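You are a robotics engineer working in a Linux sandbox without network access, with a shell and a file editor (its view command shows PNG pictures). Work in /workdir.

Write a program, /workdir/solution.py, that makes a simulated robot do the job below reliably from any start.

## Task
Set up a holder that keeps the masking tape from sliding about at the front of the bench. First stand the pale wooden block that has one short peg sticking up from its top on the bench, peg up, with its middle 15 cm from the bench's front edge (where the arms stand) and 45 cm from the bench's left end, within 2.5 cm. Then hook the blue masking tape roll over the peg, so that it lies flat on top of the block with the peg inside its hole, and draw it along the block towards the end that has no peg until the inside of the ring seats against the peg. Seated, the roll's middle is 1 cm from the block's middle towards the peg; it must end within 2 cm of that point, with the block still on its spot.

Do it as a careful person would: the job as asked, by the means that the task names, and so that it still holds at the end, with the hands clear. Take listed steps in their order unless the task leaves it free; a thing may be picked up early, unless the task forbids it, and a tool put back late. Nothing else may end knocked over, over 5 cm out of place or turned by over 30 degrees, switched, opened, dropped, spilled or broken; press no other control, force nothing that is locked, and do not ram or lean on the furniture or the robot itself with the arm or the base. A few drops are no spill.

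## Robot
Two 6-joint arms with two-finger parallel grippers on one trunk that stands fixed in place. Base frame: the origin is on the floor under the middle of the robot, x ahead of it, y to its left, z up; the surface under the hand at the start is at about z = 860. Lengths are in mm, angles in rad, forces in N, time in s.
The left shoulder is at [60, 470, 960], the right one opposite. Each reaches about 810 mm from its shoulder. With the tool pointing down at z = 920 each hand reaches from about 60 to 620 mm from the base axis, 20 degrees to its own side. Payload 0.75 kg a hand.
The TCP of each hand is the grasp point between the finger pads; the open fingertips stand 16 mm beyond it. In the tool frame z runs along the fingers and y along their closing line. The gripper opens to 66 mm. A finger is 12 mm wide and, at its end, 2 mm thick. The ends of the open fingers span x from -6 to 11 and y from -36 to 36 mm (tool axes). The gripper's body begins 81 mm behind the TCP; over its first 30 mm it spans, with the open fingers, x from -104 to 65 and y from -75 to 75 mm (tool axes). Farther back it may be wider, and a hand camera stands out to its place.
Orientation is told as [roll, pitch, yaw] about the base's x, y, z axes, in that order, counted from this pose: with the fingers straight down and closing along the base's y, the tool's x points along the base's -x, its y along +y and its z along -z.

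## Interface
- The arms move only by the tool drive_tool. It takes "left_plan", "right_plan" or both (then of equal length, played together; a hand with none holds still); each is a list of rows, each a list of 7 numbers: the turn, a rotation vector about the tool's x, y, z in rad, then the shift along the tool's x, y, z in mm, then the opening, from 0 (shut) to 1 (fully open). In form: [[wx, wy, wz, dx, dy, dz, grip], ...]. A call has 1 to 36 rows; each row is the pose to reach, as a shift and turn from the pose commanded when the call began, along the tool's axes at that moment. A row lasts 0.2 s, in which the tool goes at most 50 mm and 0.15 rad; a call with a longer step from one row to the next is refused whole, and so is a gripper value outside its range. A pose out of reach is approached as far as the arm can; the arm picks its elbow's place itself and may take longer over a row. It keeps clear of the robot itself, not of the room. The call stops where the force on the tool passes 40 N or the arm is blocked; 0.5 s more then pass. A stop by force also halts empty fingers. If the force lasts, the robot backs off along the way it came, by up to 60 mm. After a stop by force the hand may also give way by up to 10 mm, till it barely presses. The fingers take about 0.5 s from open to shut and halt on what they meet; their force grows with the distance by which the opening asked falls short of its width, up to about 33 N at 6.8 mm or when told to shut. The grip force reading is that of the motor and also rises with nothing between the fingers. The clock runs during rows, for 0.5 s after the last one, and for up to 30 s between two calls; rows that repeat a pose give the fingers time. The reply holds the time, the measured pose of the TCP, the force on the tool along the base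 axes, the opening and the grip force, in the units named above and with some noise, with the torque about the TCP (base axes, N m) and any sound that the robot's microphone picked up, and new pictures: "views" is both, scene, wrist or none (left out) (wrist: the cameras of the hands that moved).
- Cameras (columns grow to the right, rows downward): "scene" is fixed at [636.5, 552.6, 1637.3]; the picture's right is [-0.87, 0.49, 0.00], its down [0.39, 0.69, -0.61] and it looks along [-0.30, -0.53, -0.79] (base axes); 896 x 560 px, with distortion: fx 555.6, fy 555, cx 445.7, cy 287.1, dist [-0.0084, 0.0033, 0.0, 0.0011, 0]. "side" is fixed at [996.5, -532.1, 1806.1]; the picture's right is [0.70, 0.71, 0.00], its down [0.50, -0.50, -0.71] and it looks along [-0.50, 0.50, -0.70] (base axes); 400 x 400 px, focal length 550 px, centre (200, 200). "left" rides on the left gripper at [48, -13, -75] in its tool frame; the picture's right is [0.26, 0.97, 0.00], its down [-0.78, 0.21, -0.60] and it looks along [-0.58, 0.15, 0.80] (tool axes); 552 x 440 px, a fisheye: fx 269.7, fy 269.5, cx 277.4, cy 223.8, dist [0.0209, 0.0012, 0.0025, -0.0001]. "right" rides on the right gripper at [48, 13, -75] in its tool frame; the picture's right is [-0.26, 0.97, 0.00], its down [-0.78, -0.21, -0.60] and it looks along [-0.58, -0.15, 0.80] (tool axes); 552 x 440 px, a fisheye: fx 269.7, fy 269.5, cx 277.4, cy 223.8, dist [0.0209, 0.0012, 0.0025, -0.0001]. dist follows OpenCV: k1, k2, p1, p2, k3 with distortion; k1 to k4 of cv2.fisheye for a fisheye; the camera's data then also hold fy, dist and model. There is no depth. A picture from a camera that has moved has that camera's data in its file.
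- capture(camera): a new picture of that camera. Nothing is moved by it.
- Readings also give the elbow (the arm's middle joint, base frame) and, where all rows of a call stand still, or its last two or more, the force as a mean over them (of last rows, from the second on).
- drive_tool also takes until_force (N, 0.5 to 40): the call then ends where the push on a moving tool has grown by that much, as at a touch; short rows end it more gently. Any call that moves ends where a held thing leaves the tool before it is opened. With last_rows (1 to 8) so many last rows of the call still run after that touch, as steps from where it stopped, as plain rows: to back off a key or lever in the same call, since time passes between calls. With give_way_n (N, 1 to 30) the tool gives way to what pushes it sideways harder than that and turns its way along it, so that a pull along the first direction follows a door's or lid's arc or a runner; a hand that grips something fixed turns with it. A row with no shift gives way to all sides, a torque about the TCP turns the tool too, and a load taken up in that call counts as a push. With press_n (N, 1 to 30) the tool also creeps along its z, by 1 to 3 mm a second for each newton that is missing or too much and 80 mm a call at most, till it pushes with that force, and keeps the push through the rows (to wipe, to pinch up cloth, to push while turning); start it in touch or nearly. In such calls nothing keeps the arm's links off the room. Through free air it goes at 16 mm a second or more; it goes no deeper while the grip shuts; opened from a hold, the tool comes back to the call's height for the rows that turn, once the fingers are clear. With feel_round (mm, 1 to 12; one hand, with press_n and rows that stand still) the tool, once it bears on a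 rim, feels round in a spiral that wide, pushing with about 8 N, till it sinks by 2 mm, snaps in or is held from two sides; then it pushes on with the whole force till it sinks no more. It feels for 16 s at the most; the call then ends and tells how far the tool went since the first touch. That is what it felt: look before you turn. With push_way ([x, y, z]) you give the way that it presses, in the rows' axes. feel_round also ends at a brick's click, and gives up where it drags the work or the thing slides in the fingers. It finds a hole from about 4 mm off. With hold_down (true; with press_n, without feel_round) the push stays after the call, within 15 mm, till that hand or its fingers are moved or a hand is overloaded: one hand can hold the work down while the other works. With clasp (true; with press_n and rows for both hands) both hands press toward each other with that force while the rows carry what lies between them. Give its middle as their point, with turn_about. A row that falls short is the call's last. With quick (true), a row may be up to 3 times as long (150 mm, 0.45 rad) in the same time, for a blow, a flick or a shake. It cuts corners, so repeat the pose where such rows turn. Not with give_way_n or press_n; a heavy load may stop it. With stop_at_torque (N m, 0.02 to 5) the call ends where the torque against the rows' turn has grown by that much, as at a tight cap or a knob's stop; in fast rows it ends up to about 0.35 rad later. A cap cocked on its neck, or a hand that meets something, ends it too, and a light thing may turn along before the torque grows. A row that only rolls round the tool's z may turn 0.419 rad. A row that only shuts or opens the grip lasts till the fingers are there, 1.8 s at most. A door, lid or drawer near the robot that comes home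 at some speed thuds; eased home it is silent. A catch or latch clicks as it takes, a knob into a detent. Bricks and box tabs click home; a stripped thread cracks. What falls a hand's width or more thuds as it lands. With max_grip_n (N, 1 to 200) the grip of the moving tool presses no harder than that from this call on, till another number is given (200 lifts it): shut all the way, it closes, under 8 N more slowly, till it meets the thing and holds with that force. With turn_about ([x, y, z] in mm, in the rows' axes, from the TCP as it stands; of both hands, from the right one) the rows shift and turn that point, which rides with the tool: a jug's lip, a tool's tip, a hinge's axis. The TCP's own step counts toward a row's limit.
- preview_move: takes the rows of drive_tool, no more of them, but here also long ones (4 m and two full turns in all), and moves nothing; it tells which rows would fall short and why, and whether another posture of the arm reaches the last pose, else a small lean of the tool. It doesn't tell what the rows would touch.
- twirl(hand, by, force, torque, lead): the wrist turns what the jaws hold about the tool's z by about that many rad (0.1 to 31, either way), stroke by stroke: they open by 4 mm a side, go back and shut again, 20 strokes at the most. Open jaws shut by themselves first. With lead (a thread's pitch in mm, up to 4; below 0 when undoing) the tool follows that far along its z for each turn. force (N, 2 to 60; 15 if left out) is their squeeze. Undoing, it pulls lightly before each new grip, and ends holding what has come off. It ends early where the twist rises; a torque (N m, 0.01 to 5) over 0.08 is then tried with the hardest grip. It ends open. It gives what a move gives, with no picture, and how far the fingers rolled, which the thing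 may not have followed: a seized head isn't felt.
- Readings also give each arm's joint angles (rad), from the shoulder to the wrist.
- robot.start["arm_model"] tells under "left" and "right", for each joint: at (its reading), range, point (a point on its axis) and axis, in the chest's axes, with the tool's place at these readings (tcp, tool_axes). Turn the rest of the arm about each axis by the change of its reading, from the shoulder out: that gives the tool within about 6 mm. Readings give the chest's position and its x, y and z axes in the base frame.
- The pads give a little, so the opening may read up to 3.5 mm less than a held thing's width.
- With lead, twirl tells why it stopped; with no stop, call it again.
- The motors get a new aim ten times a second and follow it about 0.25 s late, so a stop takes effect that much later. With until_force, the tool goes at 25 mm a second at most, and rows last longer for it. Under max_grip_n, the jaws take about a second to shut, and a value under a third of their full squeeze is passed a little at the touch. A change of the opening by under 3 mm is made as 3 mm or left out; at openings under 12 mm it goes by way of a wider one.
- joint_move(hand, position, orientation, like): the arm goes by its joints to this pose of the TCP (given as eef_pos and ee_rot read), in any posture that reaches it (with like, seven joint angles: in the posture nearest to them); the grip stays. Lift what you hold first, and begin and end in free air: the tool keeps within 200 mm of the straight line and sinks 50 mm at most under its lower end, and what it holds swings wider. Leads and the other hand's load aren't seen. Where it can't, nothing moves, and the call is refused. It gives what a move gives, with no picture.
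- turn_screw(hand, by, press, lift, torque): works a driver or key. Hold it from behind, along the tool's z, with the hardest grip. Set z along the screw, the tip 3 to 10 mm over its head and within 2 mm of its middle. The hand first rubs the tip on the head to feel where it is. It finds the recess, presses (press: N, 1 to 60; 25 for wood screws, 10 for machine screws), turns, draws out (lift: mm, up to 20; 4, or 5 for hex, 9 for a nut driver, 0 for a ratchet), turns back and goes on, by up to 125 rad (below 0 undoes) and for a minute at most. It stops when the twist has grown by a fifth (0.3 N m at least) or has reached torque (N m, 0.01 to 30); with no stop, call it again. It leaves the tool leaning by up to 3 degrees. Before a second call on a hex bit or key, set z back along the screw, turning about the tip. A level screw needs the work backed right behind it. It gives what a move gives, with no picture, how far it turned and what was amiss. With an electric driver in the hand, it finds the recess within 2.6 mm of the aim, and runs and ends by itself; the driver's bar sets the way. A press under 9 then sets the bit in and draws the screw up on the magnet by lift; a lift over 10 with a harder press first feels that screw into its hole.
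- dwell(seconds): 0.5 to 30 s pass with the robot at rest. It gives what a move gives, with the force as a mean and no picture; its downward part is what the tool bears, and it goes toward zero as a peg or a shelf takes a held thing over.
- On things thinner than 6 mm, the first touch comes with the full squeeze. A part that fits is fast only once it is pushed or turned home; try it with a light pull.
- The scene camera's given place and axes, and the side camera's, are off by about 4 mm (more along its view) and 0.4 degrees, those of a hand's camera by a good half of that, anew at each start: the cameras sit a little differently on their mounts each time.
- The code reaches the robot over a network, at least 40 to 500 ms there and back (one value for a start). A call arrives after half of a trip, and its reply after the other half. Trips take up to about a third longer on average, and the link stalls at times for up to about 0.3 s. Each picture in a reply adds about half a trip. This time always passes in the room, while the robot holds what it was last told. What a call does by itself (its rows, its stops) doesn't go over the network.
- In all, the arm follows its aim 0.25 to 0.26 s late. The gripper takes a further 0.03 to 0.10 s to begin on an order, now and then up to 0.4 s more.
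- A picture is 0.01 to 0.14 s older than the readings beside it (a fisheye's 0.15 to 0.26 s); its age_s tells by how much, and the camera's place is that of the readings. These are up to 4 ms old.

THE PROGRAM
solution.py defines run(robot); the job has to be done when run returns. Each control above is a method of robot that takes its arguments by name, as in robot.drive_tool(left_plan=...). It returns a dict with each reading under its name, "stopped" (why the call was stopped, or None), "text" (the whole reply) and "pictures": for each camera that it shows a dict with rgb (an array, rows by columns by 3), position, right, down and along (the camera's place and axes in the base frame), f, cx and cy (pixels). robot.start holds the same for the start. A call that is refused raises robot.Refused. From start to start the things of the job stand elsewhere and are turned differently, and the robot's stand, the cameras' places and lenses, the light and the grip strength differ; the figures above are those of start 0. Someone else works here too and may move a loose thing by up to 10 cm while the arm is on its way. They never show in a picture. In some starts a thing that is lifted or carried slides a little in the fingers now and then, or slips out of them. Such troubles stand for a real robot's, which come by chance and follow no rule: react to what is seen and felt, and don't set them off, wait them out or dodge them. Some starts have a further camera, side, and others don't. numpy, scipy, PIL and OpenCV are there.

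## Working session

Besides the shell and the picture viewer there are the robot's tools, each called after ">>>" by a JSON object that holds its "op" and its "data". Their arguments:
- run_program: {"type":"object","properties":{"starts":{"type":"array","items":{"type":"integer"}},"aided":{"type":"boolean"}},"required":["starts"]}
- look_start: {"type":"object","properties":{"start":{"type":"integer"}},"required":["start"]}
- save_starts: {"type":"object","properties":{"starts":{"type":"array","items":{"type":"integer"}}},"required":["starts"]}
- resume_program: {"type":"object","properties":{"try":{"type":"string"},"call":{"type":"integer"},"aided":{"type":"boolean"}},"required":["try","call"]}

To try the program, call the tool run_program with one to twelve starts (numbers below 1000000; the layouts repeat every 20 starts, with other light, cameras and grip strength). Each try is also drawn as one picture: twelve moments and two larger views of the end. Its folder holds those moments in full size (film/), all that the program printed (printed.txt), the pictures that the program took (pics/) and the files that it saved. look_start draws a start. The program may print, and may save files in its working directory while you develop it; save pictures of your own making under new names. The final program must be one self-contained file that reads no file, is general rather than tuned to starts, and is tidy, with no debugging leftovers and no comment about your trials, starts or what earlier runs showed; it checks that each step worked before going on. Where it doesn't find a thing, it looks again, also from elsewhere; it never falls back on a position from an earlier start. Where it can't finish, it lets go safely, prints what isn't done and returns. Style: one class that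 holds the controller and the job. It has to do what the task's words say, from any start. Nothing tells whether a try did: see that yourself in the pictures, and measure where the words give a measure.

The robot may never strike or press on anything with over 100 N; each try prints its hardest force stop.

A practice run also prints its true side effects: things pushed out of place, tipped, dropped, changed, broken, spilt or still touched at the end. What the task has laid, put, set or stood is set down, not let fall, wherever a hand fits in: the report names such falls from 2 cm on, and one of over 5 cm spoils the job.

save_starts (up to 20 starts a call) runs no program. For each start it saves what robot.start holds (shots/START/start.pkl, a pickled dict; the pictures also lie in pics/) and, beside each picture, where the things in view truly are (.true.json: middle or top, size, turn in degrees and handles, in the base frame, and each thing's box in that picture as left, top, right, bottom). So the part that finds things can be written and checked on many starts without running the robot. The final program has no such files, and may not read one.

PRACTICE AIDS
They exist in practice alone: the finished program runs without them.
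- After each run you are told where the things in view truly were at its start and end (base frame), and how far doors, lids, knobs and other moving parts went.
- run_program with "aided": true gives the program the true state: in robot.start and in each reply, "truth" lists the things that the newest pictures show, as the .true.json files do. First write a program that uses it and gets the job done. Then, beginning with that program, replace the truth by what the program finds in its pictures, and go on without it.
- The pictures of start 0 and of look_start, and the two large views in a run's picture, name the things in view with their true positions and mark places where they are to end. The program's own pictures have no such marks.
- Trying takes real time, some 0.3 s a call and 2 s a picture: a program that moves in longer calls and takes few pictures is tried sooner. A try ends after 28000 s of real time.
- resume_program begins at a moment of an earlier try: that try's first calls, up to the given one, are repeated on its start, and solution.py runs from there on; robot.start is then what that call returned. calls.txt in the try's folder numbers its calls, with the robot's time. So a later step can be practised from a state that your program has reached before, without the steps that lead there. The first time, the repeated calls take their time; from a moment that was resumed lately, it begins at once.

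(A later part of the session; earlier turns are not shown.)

View /tmp/m0.png

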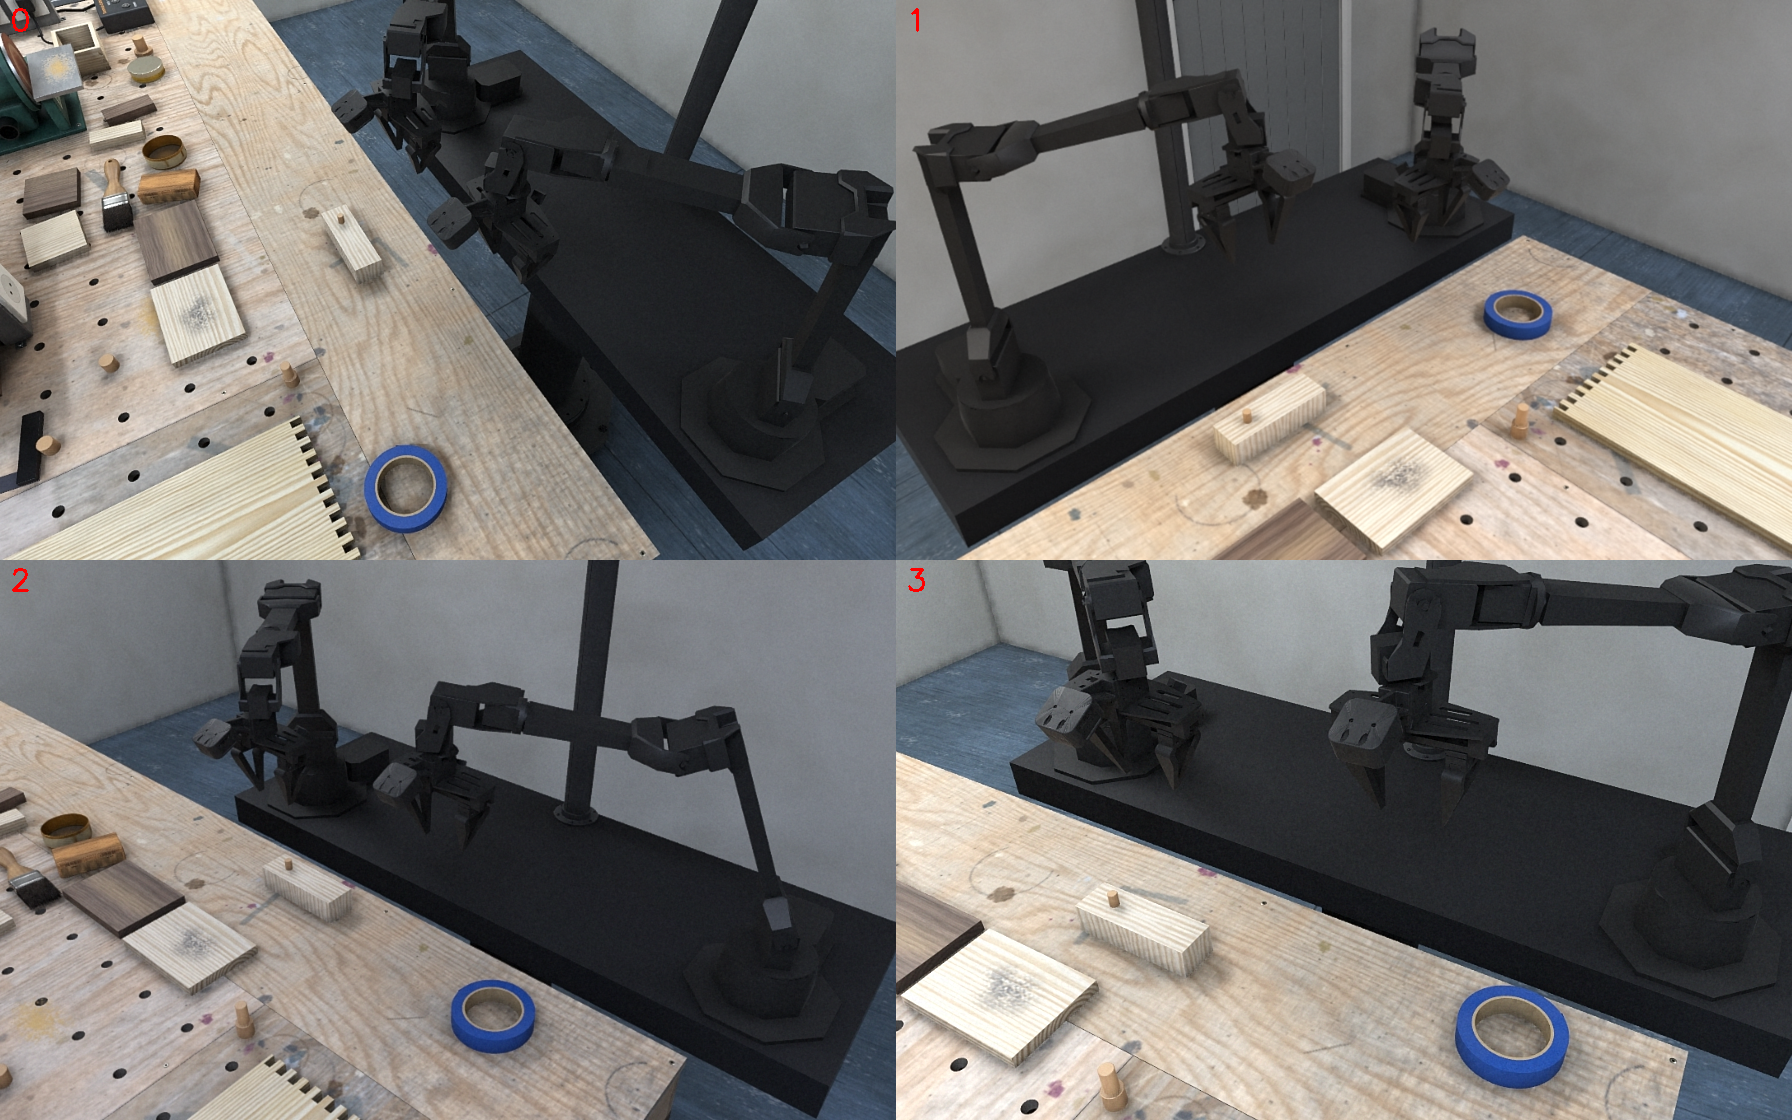

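View /tmp/m4.png

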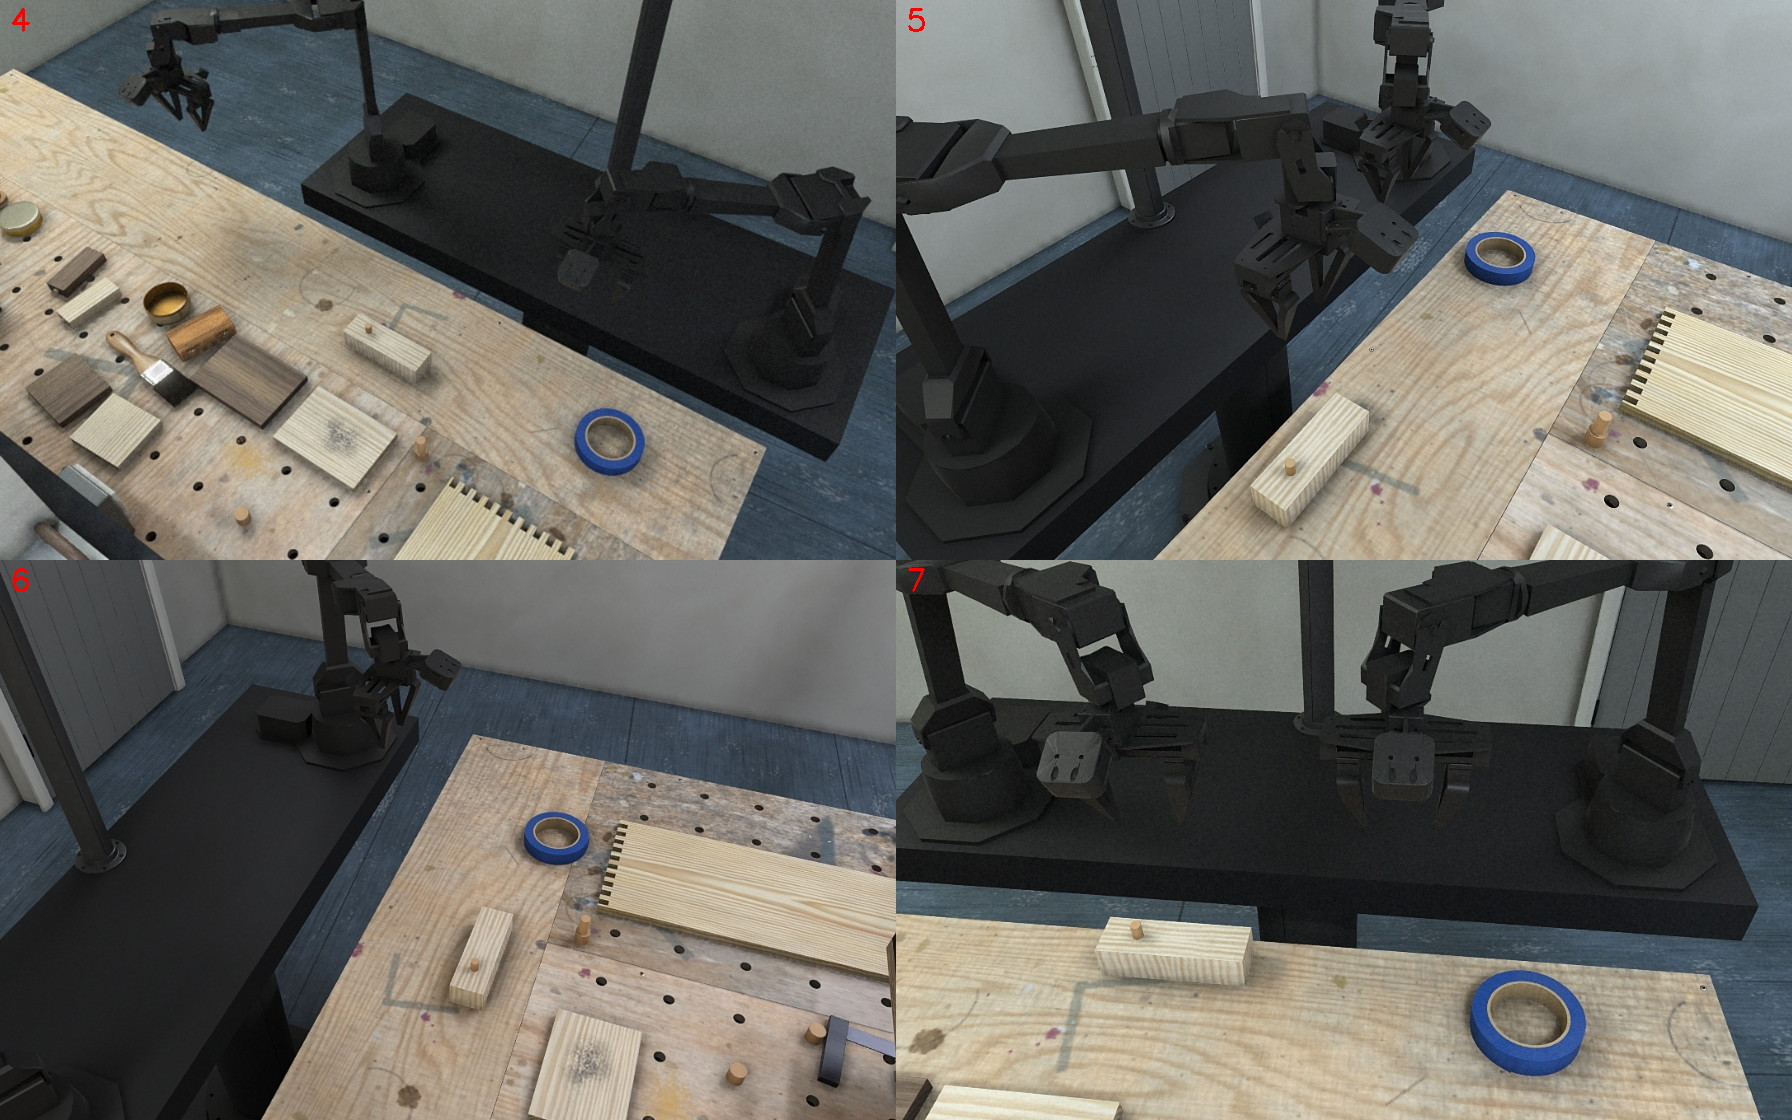

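View /tmp/m8.png

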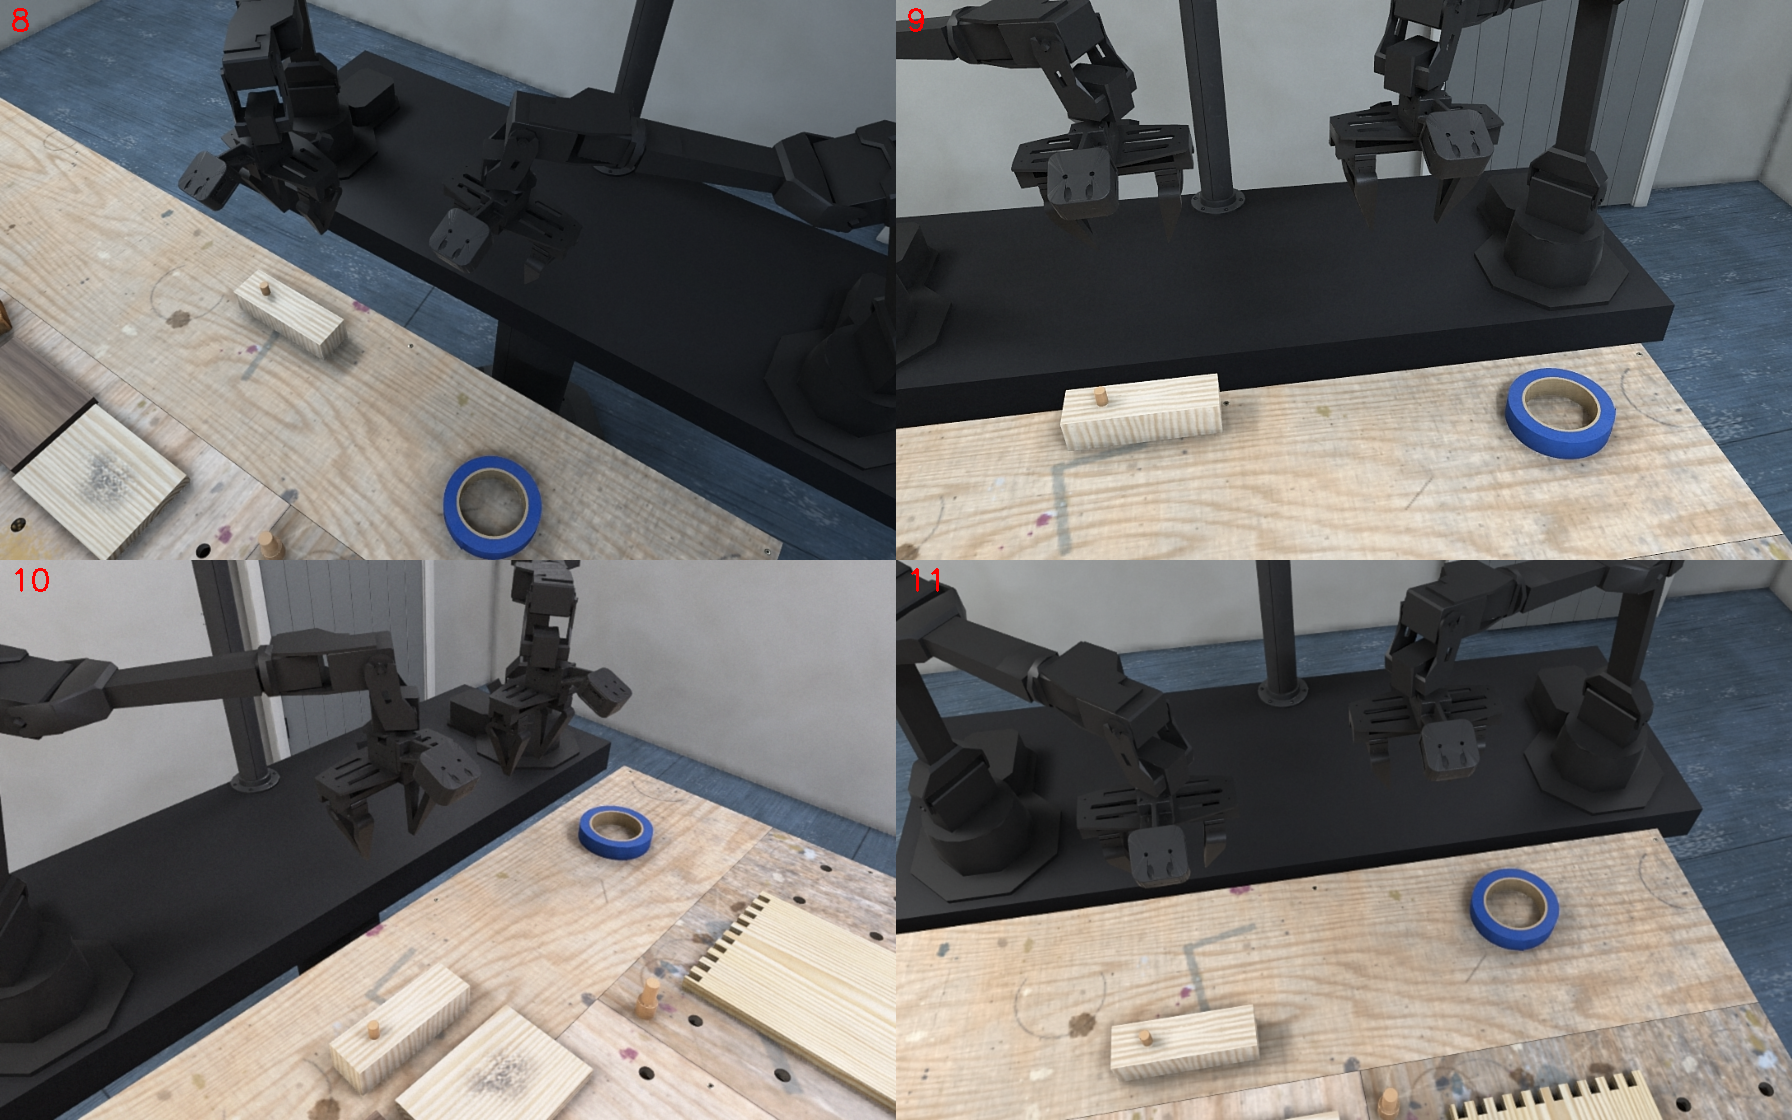

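View /tmp/m12.png

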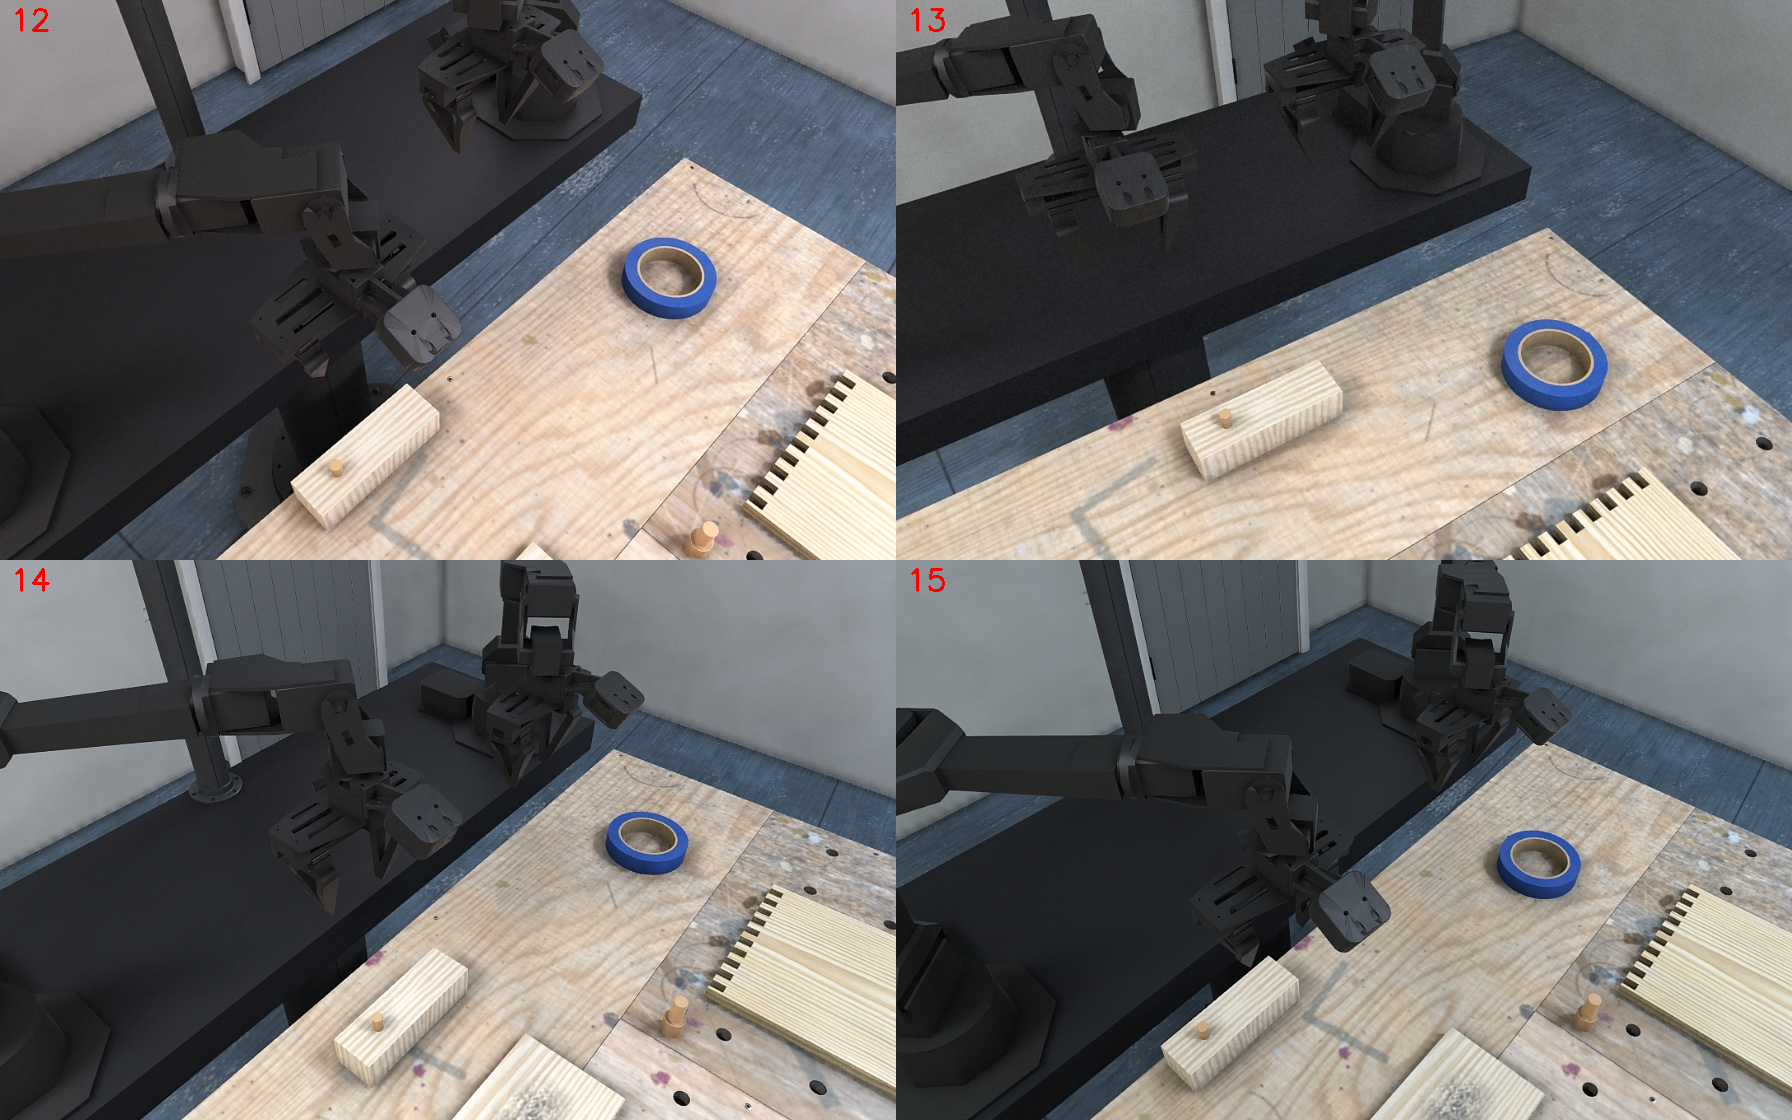

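View /tmp/m16.png

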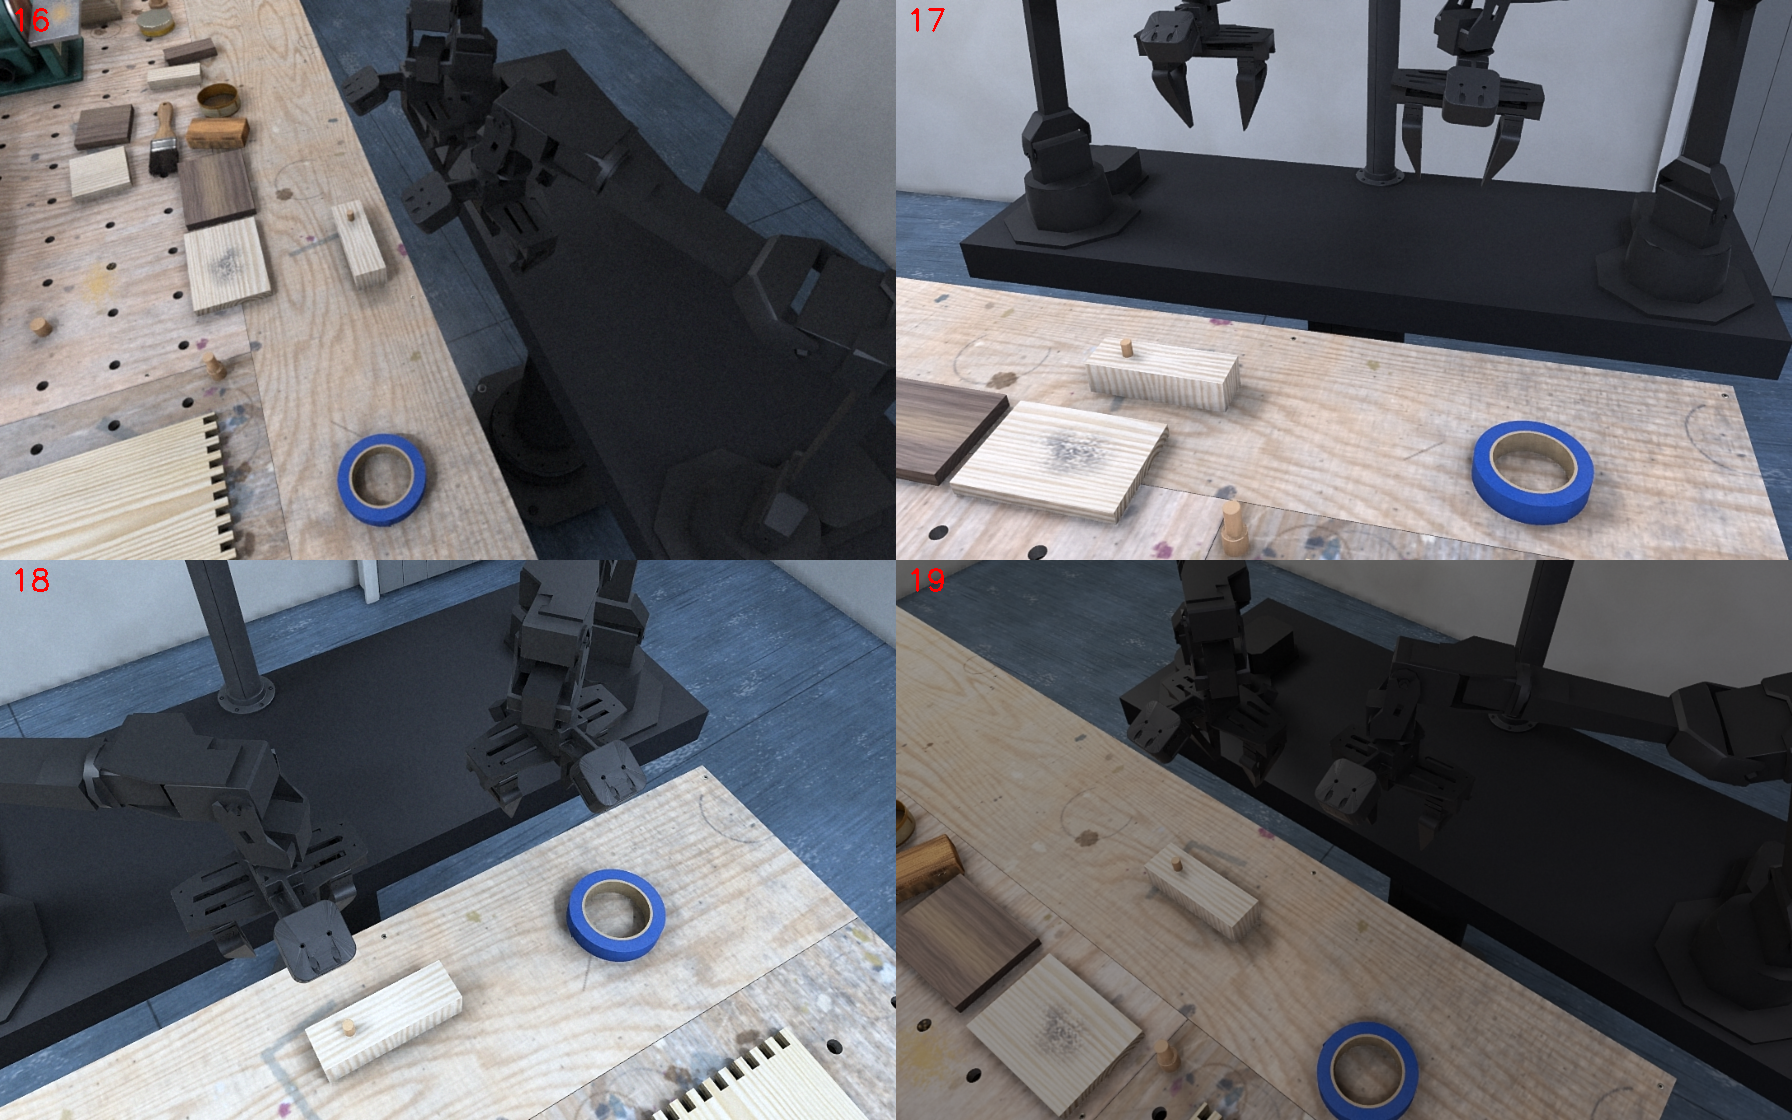

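```bash
mkdir -p /workdir/dev && cd /workdir && cat > dev/common.py <<'EOF'
import pickle, json, numpy as np, cv2
def load(i):
    s=pickle.load(open(f'/workdir/shots/{i}/start.pkl','rb'))
    seen={}
    for c in s['pictures']:
        for t in json.load(open(f'/workdir/shots/{i}/pics/000_{c}.true.json'))['things']:
            seen[t['name']]=t
    return s,seen
def project(p,X):
    X=np.asarray(X,float)-p['position']
    R=np.array([p['right'],p['down'],p['along']])
    c=X@R.T
    d=p.get('dist'); fy=p.get('fy',p['f'])
    if p.get('model')=='fisheye':
        r=np.hypot(c[...,0],c[...,1])+1e-9; th=np.arctan2(r,c[...,2])
        td=th*(1+d[0]*th**2+d[1]*th**4+d[2]*th**6+d[3]*th**8)
        x,y=c[...,0]*td/r,c[...,1]*td/r
    else:
        x,y=c[...,0]/c[...,2],c[...,1]/c[...,2]
        if d is not None:
            r2=x*x+y*y; k=1+d[0]*r2+d[1]*r2*r2+d[4]*r2**3
            x,y=x*k+2*d[2]*x*y+d[3]*(r2+2*x*x), y*k+d[2]*(r2+2*y*y)+2*d[3]*x*y
    return np.stack([p['f']*x+p['cx'],fy*y+p['cy']],-1)
def ortho(p,z,x0,x1,y0,y1,res):
    xs=np.arange(x1,x0,-res); ys=np.arange(y1,y0,-res)
    X,Y=np.meshgrid(xs,ys,indexing='ij')
    uv=project(p,np.stack([X,Y,np.full_like(X,z)],-1)).astype(np.float32)
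    return cv2.remap(p['rgb'],uv[...,0],uv[...,1],cv2.INTER_CUBIC)
EOF
python3 -c "
import sys; sys.path.insert(0,'dev')
from common import *
ims=[]
for i in range(20):
    s,t=load(i); c=t['dowelled rail']['centre']
    im=ortho(s['pictures']['scene'],900.,c[0]-80,c[0]+80,c[1]-130,c[1]+130,0.65)[:246,:400].copy()
    cv2.putText(im,str(i),(5,20),0,.7,(255,0,0),2)
    for a in (-1,1):
        for b in (-1,1): cv2.circle(im,(int((130+b*80)/.65),int((80+a*25)/.65)),2,(255,0,0),-1)
    ims.append(im)
cv2.imwrite('/tmp/a.png',np.vstack([np.hstack(ims[k:k+4]) for k in range(0,20,4)])[:,:,::-1])
"
```

```text
(no output)
```

View /tmp/a.png

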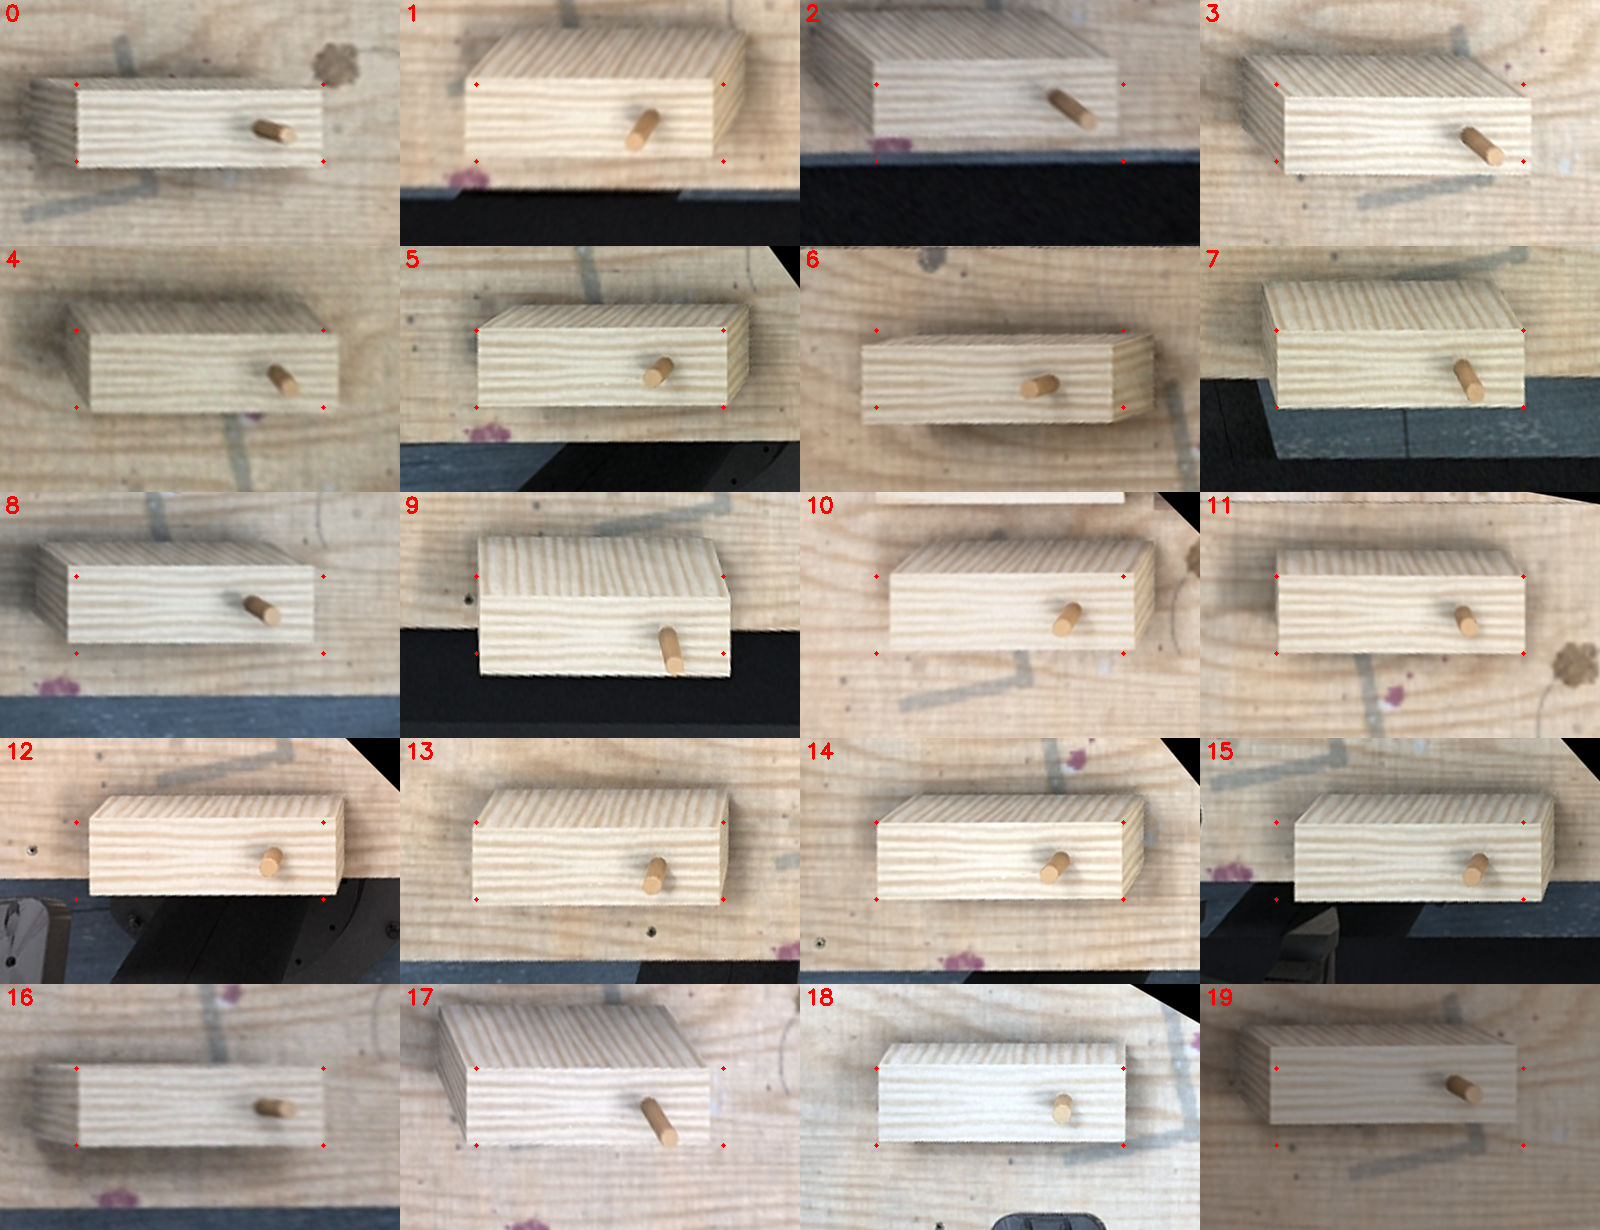

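```bash
cd /workdir && cat > solution.py <<'EOF'
import pickle
import numpy as np
from scipy.spatial.transform import Rotation as Rot
DOWN=np.diag([-1.,1.,-1.])
def tool(yaw,tilt=0.):
    return Rot.from_euler('z',yaw).as_matrix()@Rot.from_euler('y',-tilt).as_matrix()@DOWN
class X:
    def __init__(s,robot):
        s.r=robot; s.last=robot.start; s.grip={'left':1.,'right':1.}; s.log=[]; s.truth={}
        s.note(robot.start,'start')
    def note(s,rep,tag):
        s.log.append((tag,rep))
        if 'left_eef_pos' in rep or 'right_eef_pos' in rep: s.last={**s.last,**rep}
        for t in rep.get('truth') or []: s.truth[t['name']]=t
    def pose(s,h):
        return np.array(s.last[h+'_eef_pos']),Rot.from_euler('xyz',s.last[h+'_ee_rot']).as_matrix()@DOWN
    def move(s,h,p,R,step=30,views=None,tag='',hold=0,**k):
        p0,R0=s.pose(h)
        d=R0.T@(np.array(p)-p0); w=Rot.from_matrix(R0.T@R).as_rotvec()
        n=int(max(1,np.ceil(np.linalg.norm(d)/step),np.ceil(np.linalg.norm(w)/.12)))
        rows=[[*map(float,w*(i+1)/n),*map(float,d*(i+1)/n),s.grip[h]] for i in range(n)]
        rows+=[rows[-1]]*hold
        if views: k['views']=views
        rep=s.r.drive_tool(**{h+'_plan':rows},**k); s.note(rep,tag)
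        p1,R1=s.pose(h)
        print(tag,h,'t',rep['time_s'],'err',np.round(p1-p,1),np.round(np.degrees(Rot.from_matrix(R1@R.T).as_rotvec()),1),'F',rep[h+'_wrist_force'],'gap',rep[h+'_finger_gap'],rep[h+'_finger_force'],rep['stopped'])
        return rep
    def goto(s,h,p,R,tag='',views='both',**k):
        s.move(h,p,R,tag=tag+'a',**k); s.move(h,p,R,tag=tag+'b'); return s.move(h,p,R,tag=tag,views=views,hold=1)
def run(robot):
    x=X(robot)
    print(robot.start.keys())
    b=np.array(x.truth['dowelled rail']['centre']); t=np.array(x.truth['masking tape']['centre'])
    for yaw,tilt,back in [(90,0,130),(90,0,70),(90,20,130),(90,20,90),(90,20,55),(90,30,60),(-90,0,120),(-90,0,60)]:
        R=tool(np.radians(yaw),np.radians(tilt))
        rep=x.goto('right',b+[0,0,5]-R[:,2]*back,R,tag=f'B{yaw}_{tilt}_{back}')
    print(rep['text']); print(rep.keys())
    x.goto('right',[300,-350,1080],tool(0),tag='park')
    for yaw,tilt,back in [(0,0,130),(0,0,60),(0,20,130),(0,20,60),(-90,0,110),(-90,20,60)]:
        R=tool(np.radians(yaw),np.radians(tilt))
        off=[0,47,8] if yaw==0 else [-47,0,8]
        x.goto('left',t+off-R[:,2]*back,R,tag=f'T{yaw}_{tilt}_{back}')
    rep=robot.capture(camera='side'); print(rep.keys(), rep['text'])
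    R=tool(0)
    print(robot.preview_move(left_plan=[[0,0,0,-400,0,0,1]])['text'])
    pickle.dump(x.log,open('log.pkl','wb'))
EOF
```

```text
(no output)
```

>>> {"op": "run_program", "data": {"starts": [0], "aided": true}}

```text
start 0: the program ran to its end; ended at 60 s after 47 calls; force stops 0; side effects: none; picture: runs/002_start0/film.png
truly, at the start (base frame, mm): dowelled rail middle [456.0, -132.0, 880.0], turned -90.0 degrees; front of the bench top [450.0, -450.0, 860.0], turned -90.0 degrees; masking tape middle [570.0, 314.0, 872.0], turned -14.0 degrees; dowel peg middle [456.0, -172.0, 900.0], slid to 0.0 (shut 0.0, open 18.0); bench dog middle [650.0, 75.0, 886.0], turned -90.0 degrees; pine lid panel middle [746.0, -125.0, 868.0], turned -90.0 degrees
truly, at the end (base frame, mm): dowelled rail middle [500.0, -103.0, 880.0], turned -90.0 degrees; front of the bench top [450.0, -450.0, 860.0], turned -90.0 degrees; masking tape middle [570.0, 314.0, 872.0], turned -14.0 degrees; bench dog middle [650.0, 75.0, 886.0], turned -90.0 degrees; dowel peg middle [501.0, -143.0, 900.0], slid to 0.0 (shut 0.0, open 18.0); short box side middle [902.0, 253.0, 868.0], turned -90.0 degrees
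truly, parts that move: dowel peg slides from 0 (shut) to 18 (open) mm: 0 at the start, 0 to 0 on the way, 0 at the end; top drawer unit drawer slides from 0 (shut) to 445 (open) mm: 0 at the start, 0 to 0 on the way, 0 at the end; second drawer unit drawer slides from 0 (shut) to 445 (open) mm: 0 at the start, 0 to 0 on the way, 0 at the end
f_pos', 'right_ee_rot', 'right_wrist_force', 'right_ft_torque', 'right_finger_gap', 'right_finger_force', 'right_joint angles', 'right_elbow', "right joints allow a turn about the tool's z of", 'chest position', 'chest axes', 'truth', 'pictures'])
parka right t 35.0 err [ 0.3 -0.4  5.7] [ 1.2 -1.4  0.1] F [10.6, 6.8, 6.8] gap 66.0 0.1 None
parkb right t 35.8 err [-2.4 -2.8  5.7] [ 0.5 -0.7  0.1] F [2.9, 0.1, 4.3] gap 66.0 0.0 None
park right t 36.8 err [-2.6 -1.1  1.8] [ 0.2 -0.  -0.2] F [0.3, 0.5, 6.2] gap 66.0 0.1 None
T0_0_130a left t 39.7 err [-0.9  0.1  0.4] [-0.3  0.2  0.2] F [-26.1, 5.7, -10.0] gap 66.0 0.0 None
T0_0_130b left t 40.5 err [ 0.6  0.1 -0.1] [-0.3  0.2 -0.2] F [-18.2, 4.6, -5.7] gap 66.0 0.0 None
T0_0_130 left t 41.5 err [ 0.9  0.4 -0.2] [-0.2  0.1 -0.2] F [2.3, -0.3, 5.1] gap 66.0 0.0 None
T0_0_60a left t 42.8 err [ 0.9  0.9 -8.9] [0.2 0.7 0.2] F [18.8, -3.1, 3.1] gap 66.0 0.0 None
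T0_0_60b left t 43.6 err [ -0.1  -0.6 -10.1] [0.4 0.8 0.1] F [12.0, -1.5, -4.0] gap 66.0 0.0 None
T0_0_60 left t 44.6 err [-0.9 -0.7 -1. ] [0.2 0.1 0.1] F [6.5, -1.4, -5.6] gap 66.0 0.1 None
T0_20_130a left t 46.0 err [0.6 1.5 7.8] [-0.4 -0.6 -0. ] F [17.3, -3.8, 4.3] gap 66.0 0.1 None
T0_20_130b left t 46.7 err [-1.1  0.5  6. ] [-0.2 -0.6  0. ] F [11.5, -2.5, 3.7] gap 66.0 0.0 None
T0_20_130 left t 47.8 err [-1.5  0.7  4.4] [-0.1 -0.7 -0. ] F [6.6, -0.4, 3.8] gap 66.0 0.1 None
T0_20_60a left t 49.1 err [-1.  -3.6  6. ] [-0.2 -0.7 -0.3] F [3.3, -0.8, 6.8] gap 66.0 0.1 None
T0_20_60b left t 49.9 err [ 0.1  0.7 -2. ] [-0.   0.   0.2] F [-2.8, -0.8, 4.7] gap 66.0 0.0 None
T0_20_60 left t 50.9 err [ 0.1  0.7 -2.3] [-0.   0.   0.2] F [-5.5, 1.7, 1.8] gap 66.0 0.1 None
T-90_0_110a left t 54.4 err [-0.4  2.1 -1.4] [0.1 0.4 0.2] F [-20.6, 6.6, -6.9] gap 66.0 0.1 None
T-90_0_110b left t 55.2 err [0.2 0.2 0.1] [ 0.4  0.2 -0.1] F [-21.3, 8.4, -7.1] gap 66.0 0.2 None
T-90_0_110 left t 56.2 err [ 1.5 -0.5 -0.9] [ 0.1 -0.1 -0.2] F [11.1, -2.6, 7.2] gap 66.0 0.1 None
T-90_20_60a left t 57.5 err [ -0.9  -2.8 -12.3] [ 0.5  1.8 -0.4] F [20.7, -4.1, 0.1] gap 66.0 0.0 None
T-90_20_60b left t 58.3 err [ 0.   0.9 -1.1] [-0.6 -0.1  0.1] F [19.9, -3.2, -0.4] gap 66.0 0.1 None
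T-90_20_60 left t 59.3 err [-0.4  2.  -1.4] [ 0.1 -0.1  0.3] F [8.8, -0.5, -4.8] gap 66.0 0.1 None
dict_keys(['stopped', 'text', 'taken', 'truth', 'pictures']) taken
left hand would fall short: row 1 (row 1: the arm is stretched; short by 148.0 mm and 0.0 rad; no clear posture reaches the last pose from here)
```

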